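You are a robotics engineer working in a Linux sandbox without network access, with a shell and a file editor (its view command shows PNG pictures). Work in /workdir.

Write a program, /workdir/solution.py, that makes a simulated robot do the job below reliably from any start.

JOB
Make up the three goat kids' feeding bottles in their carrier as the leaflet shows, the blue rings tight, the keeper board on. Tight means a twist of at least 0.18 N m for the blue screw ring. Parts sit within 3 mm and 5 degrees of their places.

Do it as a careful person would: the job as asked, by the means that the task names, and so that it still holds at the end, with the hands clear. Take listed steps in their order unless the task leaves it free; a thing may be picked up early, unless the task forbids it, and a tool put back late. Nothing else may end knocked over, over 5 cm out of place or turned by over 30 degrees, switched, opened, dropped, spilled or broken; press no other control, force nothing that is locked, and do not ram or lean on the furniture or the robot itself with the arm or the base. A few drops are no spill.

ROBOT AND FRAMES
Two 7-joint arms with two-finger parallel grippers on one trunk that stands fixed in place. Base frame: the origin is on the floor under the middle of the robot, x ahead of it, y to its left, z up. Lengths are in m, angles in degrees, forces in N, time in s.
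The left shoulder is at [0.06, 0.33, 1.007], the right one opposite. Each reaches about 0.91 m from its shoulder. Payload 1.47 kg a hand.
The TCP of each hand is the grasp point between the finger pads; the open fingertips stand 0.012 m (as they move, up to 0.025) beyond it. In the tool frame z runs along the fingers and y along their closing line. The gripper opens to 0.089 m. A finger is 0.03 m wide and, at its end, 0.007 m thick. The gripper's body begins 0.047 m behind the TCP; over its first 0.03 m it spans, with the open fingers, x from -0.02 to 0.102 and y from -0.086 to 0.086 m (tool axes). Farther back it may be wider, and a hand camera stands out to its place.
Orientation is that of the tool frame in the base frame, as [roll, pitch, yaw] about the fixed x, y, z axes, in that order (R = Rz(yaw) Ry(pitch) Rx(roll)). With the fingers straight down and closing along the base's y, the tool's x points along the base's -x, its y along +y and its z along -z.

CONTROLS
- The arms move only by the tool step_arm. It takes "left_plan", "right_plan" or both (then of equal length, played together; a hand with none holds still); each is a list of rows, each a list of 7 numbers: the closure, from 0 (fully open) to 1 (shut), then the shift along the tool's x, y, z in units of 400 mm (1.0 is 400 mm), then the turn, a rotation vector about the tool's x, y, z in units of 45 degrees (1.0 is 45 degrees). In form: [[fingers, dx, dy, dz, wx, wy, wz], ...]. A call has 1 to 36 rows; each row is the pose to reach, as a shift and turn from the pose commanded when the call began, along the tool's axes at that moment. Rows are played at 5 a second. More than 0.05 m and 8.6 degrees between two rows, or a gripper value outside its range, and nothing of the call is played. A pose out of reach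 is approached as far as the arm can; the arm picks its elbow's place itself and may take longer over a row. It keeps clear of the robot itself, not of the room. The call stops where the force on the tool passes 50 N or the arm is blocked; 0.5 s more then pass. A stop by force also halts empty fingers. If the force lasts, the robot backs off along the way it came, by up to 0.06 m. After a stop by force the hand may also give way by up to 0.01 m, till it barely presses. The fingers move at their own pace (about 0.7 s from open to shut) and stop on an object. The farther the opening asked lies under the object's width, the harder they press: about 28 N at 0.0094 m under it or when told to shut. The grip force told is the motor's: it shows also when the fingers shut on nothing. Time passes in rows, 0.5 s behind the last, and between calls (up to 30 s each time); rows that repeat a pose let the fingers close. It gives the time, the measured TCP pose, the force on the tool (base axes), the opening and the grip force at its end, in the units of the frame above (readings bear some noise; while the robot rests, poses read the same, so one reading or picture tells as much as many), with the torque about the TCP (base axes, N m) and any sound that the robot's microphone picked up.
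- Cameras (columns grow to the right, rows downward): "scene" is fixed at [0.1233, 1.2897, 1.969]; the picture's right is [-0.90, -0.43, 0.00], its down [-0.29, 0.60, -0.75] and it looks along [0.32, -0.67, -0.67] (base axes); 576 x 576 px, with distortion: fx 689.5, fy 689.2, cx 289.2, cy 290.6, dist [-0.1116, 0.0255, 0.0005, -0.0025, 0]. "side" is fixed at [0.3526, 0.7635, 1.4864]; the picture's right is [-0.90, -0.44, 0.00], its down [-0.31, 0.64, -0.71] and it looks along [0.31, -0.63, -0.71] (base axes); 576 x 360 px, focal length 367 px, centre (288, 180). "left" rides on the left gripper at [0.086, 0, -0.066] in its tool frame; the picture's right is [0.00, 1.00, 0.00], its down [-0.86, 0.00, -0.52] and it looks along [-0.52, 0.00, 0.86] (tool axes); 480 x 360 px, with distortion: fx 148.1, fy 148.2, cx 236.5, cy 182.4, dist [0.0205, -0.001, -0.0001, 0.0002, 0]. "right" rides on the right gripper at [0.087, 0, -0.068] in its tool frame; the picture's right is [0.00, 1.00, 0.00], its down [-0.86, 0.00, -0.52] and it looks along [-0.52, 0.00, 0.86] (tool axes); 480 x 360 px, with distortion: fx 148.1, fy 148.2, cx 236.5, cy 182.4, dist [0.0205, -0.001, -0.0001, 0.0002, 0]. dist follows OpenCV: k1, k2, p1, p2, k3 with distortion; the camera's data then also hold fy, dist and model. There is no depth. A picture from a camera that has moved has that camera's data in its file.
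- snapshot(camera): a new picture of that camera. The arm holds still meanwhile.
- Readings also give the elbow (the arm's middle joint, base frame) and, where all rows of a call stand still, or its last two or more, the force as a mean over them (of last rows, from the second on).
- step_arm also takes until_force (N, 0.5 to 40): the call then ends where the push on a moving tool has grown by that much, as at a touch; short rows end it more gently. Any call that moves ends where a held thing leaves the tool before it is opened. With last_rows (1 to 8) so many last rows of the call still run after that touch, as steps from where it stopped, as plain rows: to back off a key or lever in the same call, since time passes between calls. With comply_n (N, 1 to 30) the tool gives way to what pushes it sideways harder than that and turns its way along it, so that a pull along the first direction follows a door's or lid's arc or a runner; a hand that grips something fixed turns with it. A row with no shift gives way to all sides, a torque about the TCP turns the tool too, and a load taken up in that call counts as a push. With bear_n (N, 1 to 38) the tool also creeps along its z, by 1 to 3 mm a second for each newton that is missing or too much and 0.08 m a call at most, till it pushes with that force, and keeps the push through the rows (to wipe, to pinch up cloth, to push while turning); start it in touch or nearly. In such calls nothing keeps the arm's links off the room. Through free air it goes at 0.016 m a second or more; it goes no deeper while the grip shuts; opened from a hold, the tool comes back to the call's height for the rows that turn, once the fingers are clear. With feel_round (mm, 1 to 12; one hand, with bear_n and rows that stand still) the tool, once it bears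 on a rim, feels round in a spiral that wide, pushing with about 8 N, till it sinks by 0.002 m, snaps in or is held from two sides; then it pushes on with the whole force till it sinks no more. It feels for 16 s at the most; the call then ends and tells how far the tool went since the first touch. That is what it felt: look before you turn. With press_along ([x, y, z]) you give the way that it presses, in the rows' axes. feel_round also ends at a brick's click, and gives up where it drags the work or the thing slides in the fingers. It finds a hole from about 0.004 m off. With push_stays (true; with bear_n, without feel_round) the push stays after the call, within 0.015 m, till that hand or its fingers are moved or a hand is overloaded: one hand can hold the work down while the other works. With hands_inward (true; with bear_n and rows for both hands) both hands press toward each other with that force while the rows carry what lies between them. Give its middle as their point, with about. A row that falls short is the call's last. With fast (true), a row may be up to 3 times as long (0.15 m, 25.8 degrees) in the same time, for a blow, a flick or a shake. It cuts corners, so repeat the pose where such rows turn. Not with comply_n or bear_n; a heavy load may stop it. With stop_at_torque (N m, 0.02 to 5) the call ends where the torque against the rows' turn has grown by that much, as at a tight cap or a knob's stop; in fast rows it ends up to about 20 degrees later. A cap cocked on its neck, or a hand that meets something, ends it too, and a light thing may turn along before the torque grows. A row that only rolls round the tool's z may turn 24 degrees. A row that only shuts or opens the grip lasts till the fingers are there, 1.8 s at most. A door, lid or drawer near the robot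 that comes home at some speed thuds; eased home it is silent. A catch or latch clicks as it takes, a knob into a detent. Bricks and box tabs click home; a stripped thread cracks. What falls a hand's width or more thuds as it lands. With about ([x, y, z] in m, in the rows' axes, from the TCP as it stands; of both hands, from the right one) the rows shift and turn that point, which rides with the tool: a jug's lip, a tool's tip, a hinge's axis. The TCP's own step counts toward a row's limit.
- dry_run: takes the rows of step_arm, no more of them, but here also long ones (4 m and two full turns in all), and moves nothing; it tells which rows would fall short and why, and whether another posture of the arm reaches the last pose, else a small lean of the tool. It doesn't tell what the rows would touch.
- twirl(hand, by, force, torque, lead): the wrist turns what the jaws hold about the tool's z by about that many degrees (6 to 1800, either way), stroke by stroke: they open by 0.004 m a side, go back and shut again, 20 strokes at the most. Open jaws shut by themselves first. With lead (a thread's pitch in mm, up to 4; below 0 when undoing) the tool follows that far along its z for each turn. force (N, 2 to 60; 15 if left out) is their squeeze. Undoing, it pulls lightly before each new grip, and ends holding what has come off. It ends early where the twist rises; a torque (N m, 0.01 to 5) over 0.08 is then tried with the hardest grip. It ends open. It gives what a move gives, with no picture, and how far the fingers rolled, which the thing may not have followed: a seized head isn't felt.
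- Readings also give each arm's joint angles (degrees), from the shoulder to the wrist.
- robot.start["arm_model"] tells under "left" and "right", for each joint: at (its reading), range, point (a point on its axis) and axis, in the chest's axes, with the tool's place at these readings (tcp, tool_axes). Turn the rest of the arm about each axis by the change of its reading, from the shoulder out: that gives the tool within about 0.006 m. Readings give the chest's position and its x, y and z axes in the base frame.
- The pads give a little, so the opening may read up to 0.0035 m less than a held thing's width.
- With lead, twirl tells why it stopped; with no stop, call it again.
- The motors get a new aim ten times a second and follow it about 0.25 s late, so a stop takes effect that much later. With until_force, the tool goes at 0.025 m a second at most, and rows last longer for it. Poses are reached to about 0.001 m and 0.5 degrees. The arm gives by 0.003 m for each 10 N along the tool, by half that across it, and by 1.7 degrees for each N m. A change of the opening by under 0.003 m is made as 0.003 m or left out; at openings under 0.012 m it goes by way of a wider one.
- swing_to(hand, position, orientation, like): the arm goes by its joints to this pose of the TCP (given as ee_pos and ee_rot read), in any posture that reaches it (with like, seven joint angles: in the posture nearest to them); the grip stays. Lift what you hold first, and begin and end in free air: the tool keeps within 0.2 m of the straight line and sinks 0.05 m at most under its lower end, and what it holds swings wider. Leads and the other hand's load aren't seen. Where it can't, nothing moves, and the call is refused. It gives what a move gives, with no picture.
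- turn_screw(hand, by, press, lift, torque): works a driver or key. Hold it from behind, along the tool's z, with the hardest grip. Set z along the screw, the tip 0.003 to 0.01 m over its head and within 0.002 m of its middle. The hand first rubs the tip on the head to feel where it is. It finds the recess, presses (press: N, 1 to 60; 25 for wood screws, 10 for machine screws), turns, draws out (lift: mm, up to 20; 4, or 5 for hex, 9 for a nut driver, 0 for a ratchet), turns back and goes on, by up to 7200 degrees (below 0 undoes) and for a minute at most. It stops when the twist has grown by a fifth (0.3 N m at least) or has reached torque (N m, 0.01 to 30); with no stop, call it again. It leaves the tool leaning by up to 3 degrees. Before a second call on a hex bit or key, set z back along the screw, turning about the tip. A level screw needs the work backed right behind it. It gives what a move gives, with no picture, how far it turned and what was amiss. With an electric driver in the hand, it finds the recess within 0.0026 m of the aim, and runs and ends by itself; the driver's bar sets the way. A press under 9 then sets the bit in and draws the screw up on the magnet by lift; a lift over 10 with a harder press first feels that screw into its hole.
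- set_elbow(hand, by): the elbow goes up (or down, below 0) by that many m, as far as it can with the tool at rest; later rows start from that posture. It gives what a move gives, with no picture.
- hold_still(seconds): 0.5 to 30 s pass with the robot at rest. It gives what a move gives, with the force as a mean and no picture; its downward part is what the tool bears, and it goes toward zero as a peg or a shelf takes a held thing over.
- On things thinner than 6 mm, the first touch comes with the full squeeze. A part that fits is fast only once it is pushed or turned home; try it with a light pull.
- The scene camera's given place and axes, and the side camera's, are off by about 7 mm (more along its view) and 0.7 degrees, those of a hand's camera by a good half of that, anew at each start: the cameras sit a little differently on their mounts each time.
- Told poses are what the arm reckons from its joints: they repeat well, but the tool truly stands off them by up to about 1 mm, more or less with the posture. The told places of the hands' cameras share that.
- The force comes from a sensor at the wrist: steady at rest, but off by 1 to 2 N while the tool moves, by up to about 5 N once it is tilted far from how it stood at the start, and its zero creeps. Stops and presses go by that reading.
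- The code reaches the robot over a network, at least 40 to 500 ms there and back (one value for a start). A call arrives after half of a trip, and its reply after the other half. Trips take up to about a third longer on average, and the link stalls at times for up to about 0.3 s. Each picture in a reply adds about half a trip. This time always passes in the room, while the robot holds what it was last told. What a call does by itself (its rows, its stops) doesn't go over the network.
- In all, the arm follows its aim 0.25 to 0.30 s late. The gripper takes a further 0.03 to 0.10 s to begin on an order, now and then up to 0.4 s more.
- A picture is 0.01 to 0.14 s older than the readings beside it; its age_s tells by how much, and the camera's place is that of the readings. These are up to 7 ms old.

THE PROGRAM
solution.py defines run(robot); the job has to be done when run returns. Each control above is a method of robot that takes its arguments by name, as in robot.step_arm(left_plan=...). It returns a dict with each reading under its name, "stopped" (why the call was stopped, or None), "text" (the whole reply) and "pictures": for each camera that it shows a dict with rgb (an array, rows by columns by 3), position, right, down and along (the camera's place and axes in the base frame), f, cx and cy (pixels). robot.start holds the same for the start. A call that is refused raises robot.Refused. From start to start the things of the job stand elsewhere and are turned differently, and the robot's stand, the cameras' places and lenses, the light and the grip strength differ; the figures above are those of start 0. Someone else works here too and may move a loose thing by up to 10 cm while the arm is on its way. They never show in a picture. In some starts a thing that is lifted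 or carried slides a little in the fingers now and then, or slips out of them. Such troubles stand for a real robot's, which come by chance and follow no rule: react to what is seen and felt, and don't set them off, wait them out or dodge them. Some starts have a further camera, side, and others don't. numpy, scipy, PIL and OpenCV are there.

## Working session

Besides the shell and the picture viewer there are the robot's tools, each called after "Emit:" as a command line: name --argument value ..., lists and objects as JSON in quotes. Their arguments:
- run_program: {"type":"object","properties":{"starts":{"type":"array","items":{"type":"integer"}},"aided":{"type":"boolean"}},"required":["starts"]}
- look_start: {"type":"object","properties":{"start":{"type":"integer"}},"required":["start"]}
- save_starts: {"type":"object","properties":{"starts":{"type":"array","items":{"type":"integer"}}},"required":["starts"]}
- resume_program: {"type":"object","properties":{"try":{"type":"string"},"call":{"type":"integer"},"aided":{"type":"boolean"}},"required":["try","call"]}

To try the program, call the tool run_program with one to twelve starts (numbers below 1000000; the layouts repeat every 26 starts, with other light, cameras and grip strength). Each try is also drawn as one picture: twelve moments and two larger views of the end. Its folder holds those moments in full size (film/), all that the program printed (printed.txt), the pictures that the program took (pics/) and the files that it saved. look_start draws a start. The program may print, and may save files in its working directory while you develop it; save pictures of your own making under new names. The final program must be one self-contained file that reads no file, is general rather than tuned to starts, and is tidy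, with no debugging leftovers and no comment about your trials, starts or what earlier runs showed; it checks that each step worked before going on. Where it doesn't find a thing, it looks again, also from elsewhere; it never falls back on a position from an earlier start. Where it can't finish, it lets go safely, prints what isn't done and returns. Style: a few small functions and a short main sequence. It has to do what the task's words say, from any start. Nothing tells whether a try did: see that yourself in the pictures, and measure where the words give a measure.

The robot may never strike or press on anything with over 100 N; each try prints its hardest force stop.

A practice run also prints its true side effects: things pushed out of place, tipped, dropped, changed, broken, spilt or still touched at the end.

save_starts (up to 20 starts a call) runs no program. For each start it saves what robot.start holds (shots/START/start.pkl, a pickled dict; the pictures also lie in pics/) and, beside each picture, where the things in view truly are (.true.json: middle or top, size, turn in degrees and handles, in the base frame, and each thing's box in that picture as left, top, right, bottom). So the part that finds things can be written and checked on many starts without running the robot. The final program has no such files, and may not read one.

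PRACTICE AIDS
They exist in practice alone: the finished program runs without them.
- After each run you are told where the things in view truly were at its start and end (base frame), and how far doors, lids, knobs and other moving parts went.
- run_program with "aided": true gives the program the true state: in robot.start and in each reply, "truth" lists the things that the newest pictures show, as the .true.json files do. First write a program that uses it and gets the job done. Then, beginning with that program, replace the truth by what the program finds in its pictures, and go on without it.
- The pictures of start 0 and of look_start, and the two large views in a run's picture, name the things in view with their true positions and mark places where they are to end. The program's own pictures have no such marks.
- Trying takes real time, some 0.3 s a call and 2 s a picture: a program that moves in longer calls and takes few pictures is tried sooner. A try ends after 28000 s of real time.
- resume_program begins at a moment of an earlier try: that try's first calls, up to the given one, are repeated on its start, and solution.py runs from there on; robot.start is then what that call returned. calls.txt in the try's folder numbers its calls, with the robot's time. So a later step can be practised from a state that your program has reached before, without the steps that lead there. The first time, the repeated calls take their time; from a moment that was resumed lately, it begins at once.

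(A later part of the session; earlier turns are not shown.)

Emit:
run_program --starts '[2,4,5,8,10,11,13,14,15,19]' --aided true

```text
start 2: the program ran to its end; ended at 732 s after 489 calls; force stops 0; side effects: none; picture: runs/019_start2/film.png
truly, at the start (base frame, m): wooden bottle carrier middle [0.717, 0.18, 0.807], turned -90.0 degrees; square feeding bottle middle [0.625, 0.412, 0.799], turned -93.0 degrees; yellow flow valve middle [0.573, -0.028, 0.751], turned -105.0 degrees; red rubber teat middle [0.647, -0.029, 0.764], turned -117.0 degrees; square feeding bottle middle [0.606, 0.53, 0.799], turned -59.0 degrees; yellow flow valve middle [0.558, -0.113, 0.751], turned -87.0 degrees; red rubber teat middle [0.735, -0.141, 0.764], turned -120.0 degrees; square feeding bottle middle [0.74, 0.467, 0.799], turned -81.0 degrees; yellow flow valve middle [0.668, -0.096, 0.751], turned -92.0 degrees; red rubber teat middle [0.649, -0.231, 0.764], turned -76.0 degrees; dark keeper board middle [0.6, 0.196, 0.746], turned -94.0 degrees; blue screw ring middle [0.771, -0.039, 0.751], turned 25.0 degrees; blue screw ring middle [0.808, -0.112, 0.751], turned -25.0 degrees; blue screw ring middle [0.745, -0.251, 0.751], turned -7.0 degrees
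truly, at the end (base frame, m): wooden bottle carrier middle [0.717, 0.18, 0.807], turned -90.0 degrees; square feeding bottle middle [0.716, 0.264, 0.814], turned -92.0 degrees; yellow flow valve middle [0.716, 0.18, 0.876], turned -87.0 degrees; red rubber teat middle [0.717, 0.096, 0.899], turned -111.0 degrees; square feeding bottle middle [0.717, 0.096, 0.814], turned -92.0 degrees; yellow flow valve middle [0.717, 0.096, 0.876], turned -71.0 degrees; red rubber teat middle [0.716, 0.263, 0.899], turned -87.0 degrees; square feeding bottle middle [0.717, 0.18, 0.814], turned -92.0 degrees; yellow flow valve middle [0.716, 0.263, 0.876], turned -68.0 degrees; red rubber teat middle [0.717, 0.18, 0.899], turned -52.0 degrees; dark keeper board middle [0.717, 0.179, 0.862], turned -90.0 degrees; blue screw ring middle [0.717, 0.096, 0.87], turned -37.0 degrees; blue screw ring middle [0.716, 0.264, 0.87], turned -24.0 degrees; blue screw ring middle [0.717, 0.18, 0.87], turned 39.0 degrees

start 4: the program ran to its end; ended at 807 s after 468 calls; force stops 0; side effects: none; picture: runs/019_start4/film.png
truly, at the start (base frame, m): wooden bottle carrier middle [0.725, 0.176, 0.807], turned -77.0 degrees; square feeding bottle middle [0.575, 0.397, 0.799], turned -63.0 degrees; yellow flow valve middle [0.662, -0.081, 0.751], turned -76.0 degrees; red rubber teat middle [0.716, -0.035, 0.764], turned -90.0 degrees; square feeding bottle middle [0.605, 0.524, 0.799], turned -97.0 degrees; yellow flow valve middle [0.564, -0.092, 0.751], turned -83.0 degrees; red rubber teat middle [0.706, -0.142, 0.764], turned -99.0 degrees; square feeding bottle middle [0.681, 0.415, 0.799], turned -85.0 degrees; yellow flow valve middle [0.584, -0.206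, 0.751], turned -96.0 degrees; red rubber teat middle [0.657, -0.24, 0.764], turned -115.0 degrees; dark keeper board middle [0.576, 0.116, 0.746], turned -83.0 degrees; blue screw ring middle [0.779, -0.077, 0.751], turned 4.0 degrees; blue screw ring middle [0.87, -0.115, 0.751], turned -9.0 degrees; blue screw ring middle [0.767, -0.209, 0.751], turned -6.0 degrees
truly, at the end (base frame, m): wooden bottle carrier middle [0.725, 0.176, 0.807], turned -77.0 degrees; square feeding bottle middle [0.744, 0.094, 0.814], turned -80.0 degrees; yellow flow valve middle [0.707, 0.258, 0.876], turned -53.0 degrees; red rubber teat middle [0.743, 0.093, 0.899], turned -84.0 degrees; square feeding bottle middle [0.707, 0.258, 0.814], turned -80.0 degrees; yellow flow valve middle [0.744, 0.094, 0.876], turned -64.0 degrees; red rubber teat middle [0.725, 0.176, 0.899], turned -79.0 degrees; square feeding bottle middle [0.725, 0.176, 0.814], turned -80.0 degrees; red rubber teat middle [0.707, 0.258, 0.899], turned -82.0 degrees; dark keeper board middle [0.726, 0.175, 0.862], turned -77.0 degrees; blue screw ring middle [0.744, 0.094, 0.87], turned -9.0 degrees; blue screw ring middle [0.707, 0.258, 0.87], turned 7.0 degrees; blue screw ring middle [0.725, 0.176, 0.87], turned 42.0 degrees

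start 5: the program ran to its end; ended at 800 s after 471 calls; force stops 0; side effects: none; picture: runs/019_start5/film.png
truly, at the start (base frame, m): wooden bottle carrier middle [0.71, 0.15, 0.807], turned -84.0 degrees; square feeding bottle middle [0.549, 0.409, 0.799], turned -82.0 degrees; yellow flow valve middle [0.644, -0.123, 0.751], turned -99.0 degrees; red rubber teat middle [0.556, -0.007, 0.764], turned -112.0 degrees; square feeding bottle middle [0.632, 0.501, 0.799], turned -76.0 degrees; yellow flow valve middle [0.593, -0.066, 0.751], turned -101.0 degrees; red rubber teat middle [0.654, -0.043, 0.764], turned -95.0 degrees; square feeding bottle middle [0.742, 0.449, 0.799], turned -51.0 degrees; yellow flow valve middle [0.567, -0.163, 0.751], turned -55.0 degrees; red rubber teat middle [0.742, -0.19, 0.764], turned -60.0 degrees; dark keeper board middle [0.574, 0.183, 0.746], turned -99.0 degrees; blue screw ring middle [0.739, -0.065, 0.751], turned -30.0 degrees; blue screw ring middle [0.845, -0.101, 0.751], turned 16.0 degrees; blue screw ring middle [0.892, -0.181, 0.751], turned -30.0 degrees
truly, at the end (base frame, m): wooden bottle carrier middle [0.711, 0.15, 0.807], turned -84.0 degrees; square feeding bottle middle [0.71, 0.15, 0.814], turned -86.0 degrees; yellow flow valve middle [0.701, 0.233, 0.876], turned -73.0 degrees; red rubber teat middle [0.72, 0.066, 0.899], turned -101.0 degrees; square feeding bottle middle [0.702, 0.233, 0.814], turned -86.0 degrees; yellow flow valve middle [0.711, 0.149, 0.876], turned -82.0 degrees; red rubber teat middle [0.711, 0.15, 0.899], turned -79.0 degrees; square feeding bottle middle [0.719, 0.066, 0.814], turned -86.0 degrees; yellow flow valve middle [0.72, 0.066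, 0.876], turned -35.0 degrees; red rubber teat middle [0.701, 0.233, 0.899], turned -28.0 degrees; dark keeper board middle [0.711, 0.15, 0.862], turned -84.0 degrees; blue screw ring middle [0.719, 0.066, 0.87], turned -83.0 degrees; blue screw ring middle [0.71, 0.15, 0.87], turned 44.0 degrees; blue screw ring middle [0.702, 0.233, 0.87], turned -17.0 degrees

start 8: the program ran to its end; ended at 237 s after 130 calls; force stops 0; side effects: none; picture: runs/019_start8/film.png
truly, at the start (base frame, m): wooden bottle carrier middle [0.71, 0.151, 0.807], turned -99.0 degrees; square feeding bottle middle [0.572, 0.382, 0.799], turned -108.0 degrees; yellow flow valve middle [0.565, -0.02, 0.751], turned -73.0 degrees; red rubber teat middle [0.689, -0.069, 0.764], turned -91.0 degrees; square feeding bottle middle [0.603, 0.51, 0.799], turned -123.0 degrees; yellow flow valve middle [0.589, -0.131, 0.751], turned -127.0 degrees; red rubber teat middle [0.669, -0.124, 0.764], turned -90.0 degrees; square feeding bottle middle [0.772, 0.429, 0.799], turned -109.0 degrees; yellow flow valve middle [0.585, -0.243, 0.751], turned -122.0 degrees; red rubber teat middle [0.681, -0.22, 0.764], turned -55.0 degrees; dark keeper board middle [0.571, 0.169, 0.746], turned -84.0 degrees; blue screw ring middle [0.755, -0.101, 0.751], turned 22.0 degrees; blue screw ring middle [0.855, -0.129, 0.751], turned -1.0 degrees; blue screw ring middle [0.75, -0.201, 0.751], turned 30.0 degrees
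truly, at the end (base frame, m): wooden bottle carrier middle [0.71, 0.151, 0.807], turned -99.0 degrees; square feeding bottle middle [0.697, 0.069, 0.814], turned -98.0 degrees; yellow flow valve middle [0.697, 0.069, 0.876], turned -61.0 degrees; red rubber teat middle [0.69, -0.07, 0.764], turned -91.0 degrees; square feeding bottle middle [0.723, 0.234, 0.814], turned -99.0 degrees; yellow flow valve middle [0.71, 0.151, 0.876], turned -101.0 degrees; red rubber teat middle [0.669, -0.124, 0.764], turned -90.0 degrees; square feeding bottle middle [0.71, 0.151, 0.814], turned -100.0 degrees; yellow flow valve middle [0.677, -0.045, 0.757], turned -161.0 degrees; red rubber teat middle [0.681, -0.22, 0.764], turned -55.0 degrees; dark keeper board middle [0.571, 0.169, 0.746], turned -84.0 degrees; blue screw ring middle [0.755, -0.101, 0.751], turned 22.0 degrees; blue screw ring middle [0.855, -0.129, 0.751], turned -1.0 degrees; blue screw ring middle [0.75, -0.201, 0.751], turned 30.0 degrees
Stopped: there is no room to grip a valve. Not fitted: valve, teat, teat, teat, ring, ring, ring, board

start 10: the program ran to its end; ended at 865 s after 514 calls; force stops 0; side effects: none; picture: runs/019_start10/film.png
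truly, at the start (base frame, m): wooden bottle carrier middle [0.711, 0.188, 0.807], turned -96.0 degrees; square feeding bottle middle [0.597, 0.4, 0.799], turned -82.0 degrees; yellow flow valve middle [0.555, -0.058, 0.751], turned -70.0 degrees; red rubber teat middle [0.642, 0.008, 0.764], turned -92.0 degrees; square feeding bottle middle [0.587, 0.495, 0.799], turned -107.0 degrees; yellow flow valve middle [0.613, -0.056, 0.751], turned -79.0 degrees; red rubber teat middle [0.674, -0.098, 0.764], turned -116.0 degrees; square feeding bottle middle [0.807, 0.397, 0.799], turned -71.0 degrees; yellow flow valve middle [0.553, -0.173, 0.751], turned -110.0 degrees; red rubber teat middle [0.683, -0.163, 0.764], turned -62.0 degrees; dark keeper board middle [0.553, 0.147, 0.746], turned -90.0 degrees; blue screw ring middle [0.736, -0.038, 0.751], turned 4.0 degrees; blue screw ring middle [0.802, -0.135, 0.751], turned -12.0 degrees; blue screw ring middle [0.76, -0.242, 0.751], turned 28.0 degrees
truly, at the end (base frame, m): wooden bottle carrier middle [0.711, 0.188, 0.807], turned -96.0 degrees; square feeding bottle middle [0.711, 0.188, 0.814], turned -99.0 degrees; yellow flow valve middle [0.711, 0.188, 0.876], turned -48.0 degrees; red rubber teat middle [0.711, 0.188, 0.899], turned -81.0 degrees; square feeding bottle middle [0.702, 0.105, 0.814], turned -99.0 degrees; yellow flow valve middle [0.72, 0.271, 0.876], turned -53.0 degrees; red rubber teat middle [0.702, 0.104, 0.899], turned -100.0 degrees; square feeding bottle middle [0.72, 0.272, 0.814], turned -99.0 degrees; yellow flow valve middle [0.702, 0.104, 0.876], turned -88.0 degrees; red rubber teat middle [0.72, 0.271, 0.899], turned -30.0 degrees; dark keeper board middle [0.712,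 0.188, 0.862], turned -96.0 degrees; blue screw ring middle [0.702, 0.105, 0.87], turned -53.0 degrees; blue screw ring middle [0.72, 0.272, 0.87], turned -15.0 degrees; blue screw ring middle [0.711, 0.188, 0.87], turned 71.0 degrees

start 11: the program ran to its end; ended at 726 s after 488 calls; force stops 0; side effects: none; picture: runs/019_start11/film.png
truly, at the start (base frame, m): wooden bottle carrier middle [0.695, 0.189, 0.807], turned -84.0 degrees; square feeding bottle middle [0.617, 0.401, 0.799], turned -100.0 degrees; yellow flow valve middle [0.572, -0.005, 0.751], turned -63.0 degrees; red rubber teat middle [0.679, -0.058, 0.764], turned -101.0 degrees; square feeding bottle middle [0.622, 0.504, 0.799], turned -104.0 degrees; yellow flow valve middle [0.593, -0.12, 0.751], turned -70.0 degrees; red rubber teat middle [0.682, -0.125, 0.764], turned -69.0 degrees; square feeding bottle middle [0.718, 0.417, 0.799], turned -100.0 degrees; yellow flow valve middle [0.547, -0.194, 0.751], turned -82.0 degrees; red rubber teat middle [0.651, -0.212, 0.764], turned -63.0 degrees; dark keeper board middle [0.59, 0.193, 0.746], turned -92.0 degrees; blue screw ring middle [0.768, -0.038, 0.751], turned -2.0 degrees; blue screw ring middle [0.858, -0.168, 0.751], turned -22.0 degrees; blue screw ring middle [0.736, -0.191, 0.751], turned 5.0 degrees
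truly, at the end (base frame, m): wooden bottle carrier middle [0.695, 0.189, 0.807], turned -84.0 degrees; square feeding bottle middle [0.704, 0.105, 0.814], turned -86.0 degrees; yellow flow valve middle [0.695, 0.189, 0.876], turned -47.0 degrees; red rubber teat middle [0.704, 0.105, 0.899], turned -90.0 degrees; square feeding bottle middle [0.686, 0.272, 0.814], turned -86.0 degrees; yellow flow valve middle [0.685, 0.272, 0.876], turned -41.0 degrees; red rubber teat middle [0.695, 0.189, 0.899], turned -46.0 degrees; square feeding bottle middle [0.695, 0.189, 0.814], turned -86.0 degrees; yellow flow valve middle [0.704, 0.105, 0.876], turned -55.0 degrees; red rubber teat middle [0.685, 0.272, 0.899], turned -27.0 degrees; dark keeper board middle [0.695, 0.19, 0.862], turned -84.0 degrees; blue screw ring middle [0.704, 0.105, 0.87], turned -26.0 degrees; blue screw ring middle [0.686, 0.272, 0.87], turned -9.0 degrees; blue screw ring middle [0.695, 0.189, 0.87], turned 42.0 degrees

start 13: the program ran to its end; ended at 786 s after 471 calls; force stops 0; side effects: none; picture: runs/019_start13/film.png
truly, at the start (base frame, m): wooden bottle carrier middle [0.7, 0.16, 0.807], turned -89.0 degrees; square feeding bottle middle [0.585, 0.379, 0.799], turned -93.0 degrees; yellow flow valve middle [0.603, -0.048, 0.751], turned -87.0 degrees; red rubber teat middle [0.665, -0.061, 0.764], turned -101.0 degrees; square feeding bottle middle [0.587, 0.49, 0.799], turned -113.0 degrees; yellow flow valve middle [0.548, -0.124, 0.751], turned -78.0 degrees; red rubber teat middle [0.658, -0.123, 0.764], turned -65.0 degrees; square feeding bottle middle [0.685, 0.464, 0.799], turned -60.0 degrees; yellow flow valve middle [0.559, -0.193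, 0.751], turned -72.0 degrees; red rubber teat middle [0.685, -0.2, 0.764], turned -113.0 degrees; dark keeper board middle [0.602, 0.147, 0.746], turned -89.0 degrees; blue screw ring middle [0.771, -0.101, 0.751], turned -24.0 degrees; blue screw ring middle [0.845, -0.029, 0.751], turned -9.0 degrees; blue screw ring middle [0.809, -0.235, 0.751], turned -12.0 degrees
truly, at the end (base frame, m): wooden bottle carrier middle [0.7, 0.16, 0.807], turned -89.0 degrees; square feeding bottle middle [0.7, 0.16, 0.814], turned -92.0 degrees; yellow flow valve middle [0.698, 0.243, 0.876], turned -65.0 degrees; red rubber teat middle [0.701, 0.16, 0.899], turned -87.0 degrees; square feeding bottle middle [0.699, 0.244, 0.814], turned -91.0 degrees; yellow flow valve middle [0.701, 0.076, 0.876], turned -52.0 degrees; red rubber teat middle [0.702, 0.076, 0.899], turned -53.0 degrees; square feeding bottle middle [0.701, 0.076, 0.814], turned -92.0 degrees; yellow flow valve middle [0.7, 0.16, 0.876], turned -43.0 degrees; red rubber teat middle [0.698, 0.243, 0.899], turned -85.0 degrees; dark keeper board middle [0.602, 0.147, 0.746], turned -89.0 degrees; blue screw ring middle [0.701, 0.076, 0.87], turned -46.0 degrees; blue screw ring middle [0.699, 0.244, 0.87], turned -8.0 degrees; blue screw ring middle [0.7, 0.16, 0.87], turned 23.0 degrees
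Stopped: there is no room to grip a board. Not fitted: board

start 14: the program ran to its end; ended at 623 s after 332 calls; force stops 1, the hardest at 53 N; side effects: pw bottle is still touched; pw teat ring is still touched; picture: runs/019_start14/film.png
truly, at the start (base frame, m): wooden bottle carrier middle [0.729, 0.185, 0.807], turned -89.0 degrees; square feeding bottle middle [0.621, 0.385, 0.799], turned -92.0 degrees; yellow flow valve middle [0.629, -0.077, 0.751], turned -105.0 degrees; red rubber teat middle [0.702, -0.017, 0.764], turned -73.0 degrees; square feeding bottle middle [0.568, 0.512, 0.799], turned -64.0 degrees; yellow flow valve middle [0.572, -0.017, 0.751], turned -108.0 degrees; red rubber teat middle [0.665, -0.141, 0.764], turned -81.0 degrees; square feeding bottle middle [0.833, 0.313, 0.799], turned -88.0 degrees; yellow flow valve middle [0.616, -0.248, 0.751], turned -115.0 degrees; red rubber teat middle [0.731, -0.23, 0.764], turned -122.0 degrees; dark keeper board middle [0.606, 0.168, 0.746], turned -101.0 degrees; blue screw ring middle [0.873, -0.044, 0.751], turned 22.0 degrees; blue screw ring middle [0.78, -0.03, 0.751], turned -17.0 degrees; blue screw ring middle [0.742, -0.147, 0.751], turned -21.0 degrees
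truly, at the end (base frame, m): wooden bottle carrier middle [0.728, 0.186, 0.807], turned -89.0 degrees; square feeding bottle middle [0.643, 0.4, 0.799], turned -71.0 degrees; yellow flow valve middle [0.641, 0.399, 0.862], turned -55.0 degrees; red rubber teat middle [0.73, 0.101, 0.899], turned -64.0 degrees; square feeding bottle middle [0.73, 0.101, 0.814], turned -91.0 degrees; yellow flow valve middle [0.73, 0.102, 0.876], turned -89.0 degrees; red rubber teat middle [0.641, 0.399, 0.884], turned -29.0 degrees; square feeding bottle middle [0.727, 0.269, 0.814], turned -88.0 degrees; yellow flow valve middle [0.726, 0.269, 0.876], turned -70.0 degrees; red rubber teat middle [0.726, 0.269, 0.899], turned -79.0 degrees; dark keeper board middle [0.606, 0.168, 0.746], turned -101.0 degrees; blue screw ring middle [0.873, -0.044, 0.751], turned 22.0 degrees; blue screw ring middle [0.73, 0.101, 0.87], turned -72.0 degrees; blue screw ring middle [0.641, 0.399, 0.861], turned 15.0 degrees; bottle leaflet middle [1.046, 0.24, 0.873], turned -74.0 degrees
Stopped: the left arm fell short. Not fitted: ring, ring, board
The hands could not be cleared: the left arm fell short.

start 15: the program ran to its end; ended at 756 s after 466 calls; force stops 0; side effects: none; picture: runs/019_start15/film.png
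truly, at the start (base frame, m): wooden bottle carrier middle [0.723, 0.135, 0.807], turned -69.0 degrees; square feeding bottle middle [0.573, 0.406, 0.799], turned -80.0 degrees; yellow flow valve middle [0.596, -0.067, 0.751], turned -70.0 degrees; red rubber teat middle [0.59, 0.004, 0.764], turned -73.0 degrees; square feeding bottle middle [0.652, 0.506, 0.799], turned -98.0 degrees; yellow flow valve middle [0.676, -0.071, 0.751], turned -82.0 degrees; red rubber teat middle [0.692, -0.137, 0.764], turned -109.0 degrees; square feeding bottle middle [0.793, 0.393, 0.799], turned -101.0 degrees; yellow flow valve middle [0.618, -0.13, 0.751], turned -63.0 degrees; red rubber teat middle [0.683, -0.21, 0.764], turned -99.0 degrees; dark keeper board middle [0.557, 0.202, 0.746], turned -87.0 degrees; blue screw ring middle [0.76, -0.073, 0.751], turned -24.0 degrees; blue screw ring middle [0.834, -0.176, 0.751], turned 5.0 degrees; blue screw ring middle [0.767, -0.252, 0.751], turned -5.0 degrees
truly, at the end (base frame, m): wooden bottle carrier middle [0.723, 0.135, 0.807], turned -69.0 degrees; square feeding bottle middle [0.753, 0.056, 0.814], turned -71.0 degrees; yellow flow valve middle [0.753, 0.056, 0.876], turned -58.0 degrees; red rubber teat middle [0.754, 0.056, 0.899], turned -67.0 degrees; square feeding bottle middle [0.692, 0.213, 0.814], turned -71.0 degrees; yellow flow valve middle [0.692, 0.213, 0.876], turned -63.0 degrees; red rubber teat middle [0.723, 0.135, 0.899], turned -90.0 degrees; square feeding bottle middle [0.723, 0.135, 0.814], turned -71.0 degrees; yellow flow valve middle [0.723, 0.135, 0.876], turned -42.0 degrees; red rubber teat middle [0.692, 0.212, 0.899], turned -74.0 degrees; dark keeper board middle [0.722,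 0.135, 0.862], turned -69.0 degrees; blue screw ring middle [0.753, 0.056, 0.87], turned -57.0 degrees; blue screw ring middle [0.692, 0.213, 0.87], turned 36.0 degrees; blue screw ring middle [0.723, 0.135, 0.87], turned 27.0 degrees

start 19: the program ran to its end; ended at 933 s after 517 calls; force stops 0; side effects: none; picture: runs/019_start19/film.png
truly, at the start (base frame, m): wooden bottle carrier middle [0.705, 0.191, 0.807], turned -90.0 degrees; square feeding bottle middle [0.55, 0.399, 0.799], turned -87.0 degrees; yellow flow valve middle [0.651, -0.078, 0.751], turned -72.0 degrees; red rubber teat middle [0.611, -0.009, 0.764], turned -62.0 degrees; square feeding bottle middle [0.66, 0.529, 0.799], turned -110.0 degrees; yellow flow valve middle [0.654, -0.171, 0.751], turned -67.0 degrees; red rubber teat middle [0.724, -0.098, 0.764], turned -94.0 degrees; square feeding bottle middle [0.72, 0.386, 0.799], turned -91.0 degrees; yellow flow valve middle [0.59, -0.207, 0.751], turned -59.0 degrees; red rubber teat middle [0.768, -0.242, 0.764], turned -70.0 degrees; dark keeper board middle [0.596, 0.186, 0.746], turned -84.0 degrees; blue screw ring middle [0.767, 0.001, 0.751], turned 9.0 degrees; blue screw ring middle [0.901, -0.115, 0.751], turned 17.0 degrees; blue screw ring middle [0.83, -0.066, 0.751], turned 0.0 degrees
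truly, at the end (base frame, m): wooden bottle carrier middle [0.705, 0.191, 0.807], turned -90.0 degrees; square feeding bottle middle [0.705, 0.191, 0.814], turned -92.0 degrees; yellow flow valve middle [0.706, 0.191, 0.876], turned -49.0 degrees; red rubber teat middle [0.705, 0.107, 0.899], turned -54.0 degrees; square feeding bottle middle [0.705, 0.107, 0.814], turned -93.0 degrees; yellow flow valve middle [0.707, 0.275, 0.876], turned -32.0 degrees; red rubber teat middle [0.706, 0.191, 0.899], turned -75.0 degrees; square feeding bottle middle [0.706, 0.275, 0.814], turned -93.0 degrees; yellow flow valve middle [0.704, 0.107, 0.876], turned -36.0 degrees; red rubber teat middle [0.707, 0.275, 0.899], turned -20.0 degrees; dark keeper board middle [0.706, 0.191, 0.862], turned -90.0 degrees; blue screw ring middle [0.705, 0.107, 0.87], turned -49.0 degrees; blue screw ring middle [0.706, 0.275, 0.87], turned 16.0 degrees; blue screw ring middle [0.705, 0.191, 0.87], turned 18.0 degrees
```

```bash
cd /workdir && dev/brief 019
```

```text
== runs/019_start10 13 done; passes 2; twists 0.34 0.37 0.28   864.8 END cpu 28
 274.7    TEXT 157 fit_part/put_on/aim heard: thud
 274.7    TEXT 157 fit_part/put_on/aim stopped in row 7 (left hand): the held thing left the tool; the commanded pose is now the 
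 274.7    DROP left [0.6268, 0.0203, 0.9465] 0.0 valve {'name': 'yellow flow valve', 'centre': [0.642, -0.07, 0.751], 'size': [0.035, 0.035, 0.023], 'yaw': -78.0, 'tilt':
 274.7 TROUBLE in aim the left arm stopped: stopped in row 7 (left hand): the held thing left the tool; the commanded pose is now the measured one call 159
 282.3   MOVED #50 target [ 0.642 -0.07 ] by [14.0 -89.7] valve e[0.2 -0.0 0.4] tilt0
 282.3 take #50 left False valve [ 0.642 -0.07   0.74 ] h-39 l25 open 0.0279
 413.6   lower ring short 17.4 lat [0.6 0.2] stop True call 251 REJ
 686.5    SLIP? #79 ring e[1.6 -2.0 0.4] tilt0 open 0.0437
 721.1    SLIP? #82 ring e[3.7 -3.0 -0.5] tilt2 open 0.0431
== runs/019_start11 13 done; passes 3; twists 0.28 0.37 0.32   725.6 END cpu 24
 567.0    SLIP? #60 ring e[-1.9 -2.1 0.7] tilt0 open 0.0433
== runs/019_start13 12 done; passes 2; twists 0.26 0.26 0.28   786.3 END cpu 25
 477.0   MOVED #52 target [ 0.628 -0.07 ] by [-52.3 70.5] ring e[6.1 -8.8 0.0] tilt0
 477.0 take #52 left False ring [ 0.628 -0.07   0.74 ] h-37 l20 open 0.0576
 481.0   MOVED #53 target [ 0.622 -0.061] by [-6.1 8.4] ring e[0.1 -0.4 0.0] tilt0
 481.0 take #53 left False ring [ 0.622 -0.061  0.74 ] h-35 l15 open 0.0576
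 783.4 TROUBLE in try_to_take there is no room to grip a board call 470
 783.4 TROUBLE in try_to_take there is no room to grip a board call 470
 783.4 TROUBLE in try_to_take there is no room to grip a board call 470
 783.4 TROUBLE in try_to_take there is no room to grip a board call 470
 783.4 TROUBLE in try_to_take there is no room to grip a board call 470
== runs/019_start14 10 done; passes 7; twists 0.28   622.6 END cpu 31
 595.3   lower ring short 15.3 lat [0.7 -0.3] stop True call 319 REJ
 608.6 TROUBLE in aim the place for a ring could not be seen call 327
 615.0 TROUBLE in set_down the left arm fell short call 328
 616.9 TROUBLE in set_down the left arm fell short call 329
 618.8    TEXT 330 empty_hands/set_down stopped in row 2 (left hand): the force on the tool passed its limit at 53 N (the readings
 618.8 TROUBLE in set_down the left arm stopped: stopped in row 2 (left hand): the force on the tool passed its limit at 53 N (the readings are from after the stop); the 
 620.7 TROUBLE in set_down the left arm fell short call 331
 622.6 TROUBLE in set_down the left arm fell short call 332
== runs/019_start15 13 done; passes 2; twists 0.35 0.26 0.26   755.7 END cpu 25
== runs/019_start19 13 done; passes 4; twists 0.27 0.41 0.31   932.8 END cpu 28
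 343.7   UNSEEN #46 teat e[0.8 -1.7 -0.0] tilt0
 345.9 take #47 left False teat [ 0.661 -0.161  0.74 ] h-39 l20 open 0.0253
 436.6   lower ring short 16.6 lat [0.2 0.7] stop True call 245 REJ
 784.1   lower ring short 18.6 lat [0.2 -0.1] stop True call 433 REJ
== runs/019_start2 13 done; passes 2; twists 0.38 0.30 0.26   731.7 END cpu 28
  84.9    TEXT 49 fit_part/fetch/try_to_take stopped in row 2 (left hand): the held thing left the tool; the commanded pose is now the 
  84.9    DROP left [0.7379, 0.4677, 0.8887] 0.0 bottle {'name': 'square feeding bottle', 'centre': [0.735, 0.469, 0.799], 'size': [0.052, 0.052, 0.118], 'yaw': -94.0, 't
  84.9 TROUBLE in try_to_take the left arm stopped: stopped in row 2 (left hand): the held thing left the tool; the commanded pose is now the measured one call 51
 306.1    SLIP? #50 ring e[2.4 -2.7 1.4] tilt2 open 0.0432
 452.4   lower ring short 15.2 lat [0.2 0.2] stop True call 307 REJ
 463.4   lower ring short 17.4 lat [0.1 -0.3] stop True call 315 REJ
== runs/019_start4 13 done; passes 2; twists 0.32 0.30 0.38   807.1 END cpu 25
 499.5   lower ring short 17.0 lat [0.7 -0.4] stop True call 296 REJ
== runs/019_start5 13 done; passes 3; twists 0.29 0.28 0.29   800.4 END cpu 25
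== runs/019_start8 5 done; passes 0; twists   236.4 END cpu 18
 226.6    TEXT 125 fit_part/put_on/aim heard: thud
 226.6    TEXT 125 fit_part/put_on/aim stopped in row 12 (left hand): the held thing left the tool; the commanded pose is now the
 226.6    DROP left [0.6358, 0.0481, 0.9469] 0.0 valve {'name': 'yellow flow valve', 'centre': [0.677, -0.045, 0.757], 'size': [0.035, 0.035, 0.023], 'yaw': -161.0, 'tilt
 226.6 TROUBLE in aim the left arm stopped: stopped in row 12 (left hand): the held thing left the tool; the commanded pose is now the measured one call 127
 231.7 TROUBLE in try_to_take there is no room to grip a valve call 129
 231.7 TROUBLE in try_to_take there is no room to grip a valve call 129
 231.7 TROUBLE in try_to_take there is no room to grip a valve call 129
 231.7 TROUBLE in try_to_take there is no room to grip a valve call 129
```

```bash
cd /workdir && wc -l src/*.py && cat dev/mk
```

```text
   14 src/a_head.py
   81 src/b_shapes.py
  156 src/c_view.py
   88 src/d_find.py
  110 src/e_arm.py
   65 src/f_plan.py
  431 src/g_job.py
  945 total
#!/bin/bash
# dev/mk [h] : build solution.py (h = with the dev harness)
cd /workdir; cat src/*.py > solution.py; [ "$1" = h ] && cat dev/harness.py >> solution.py; python3 -m py_compile solution.py; wc -l solution.py
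```

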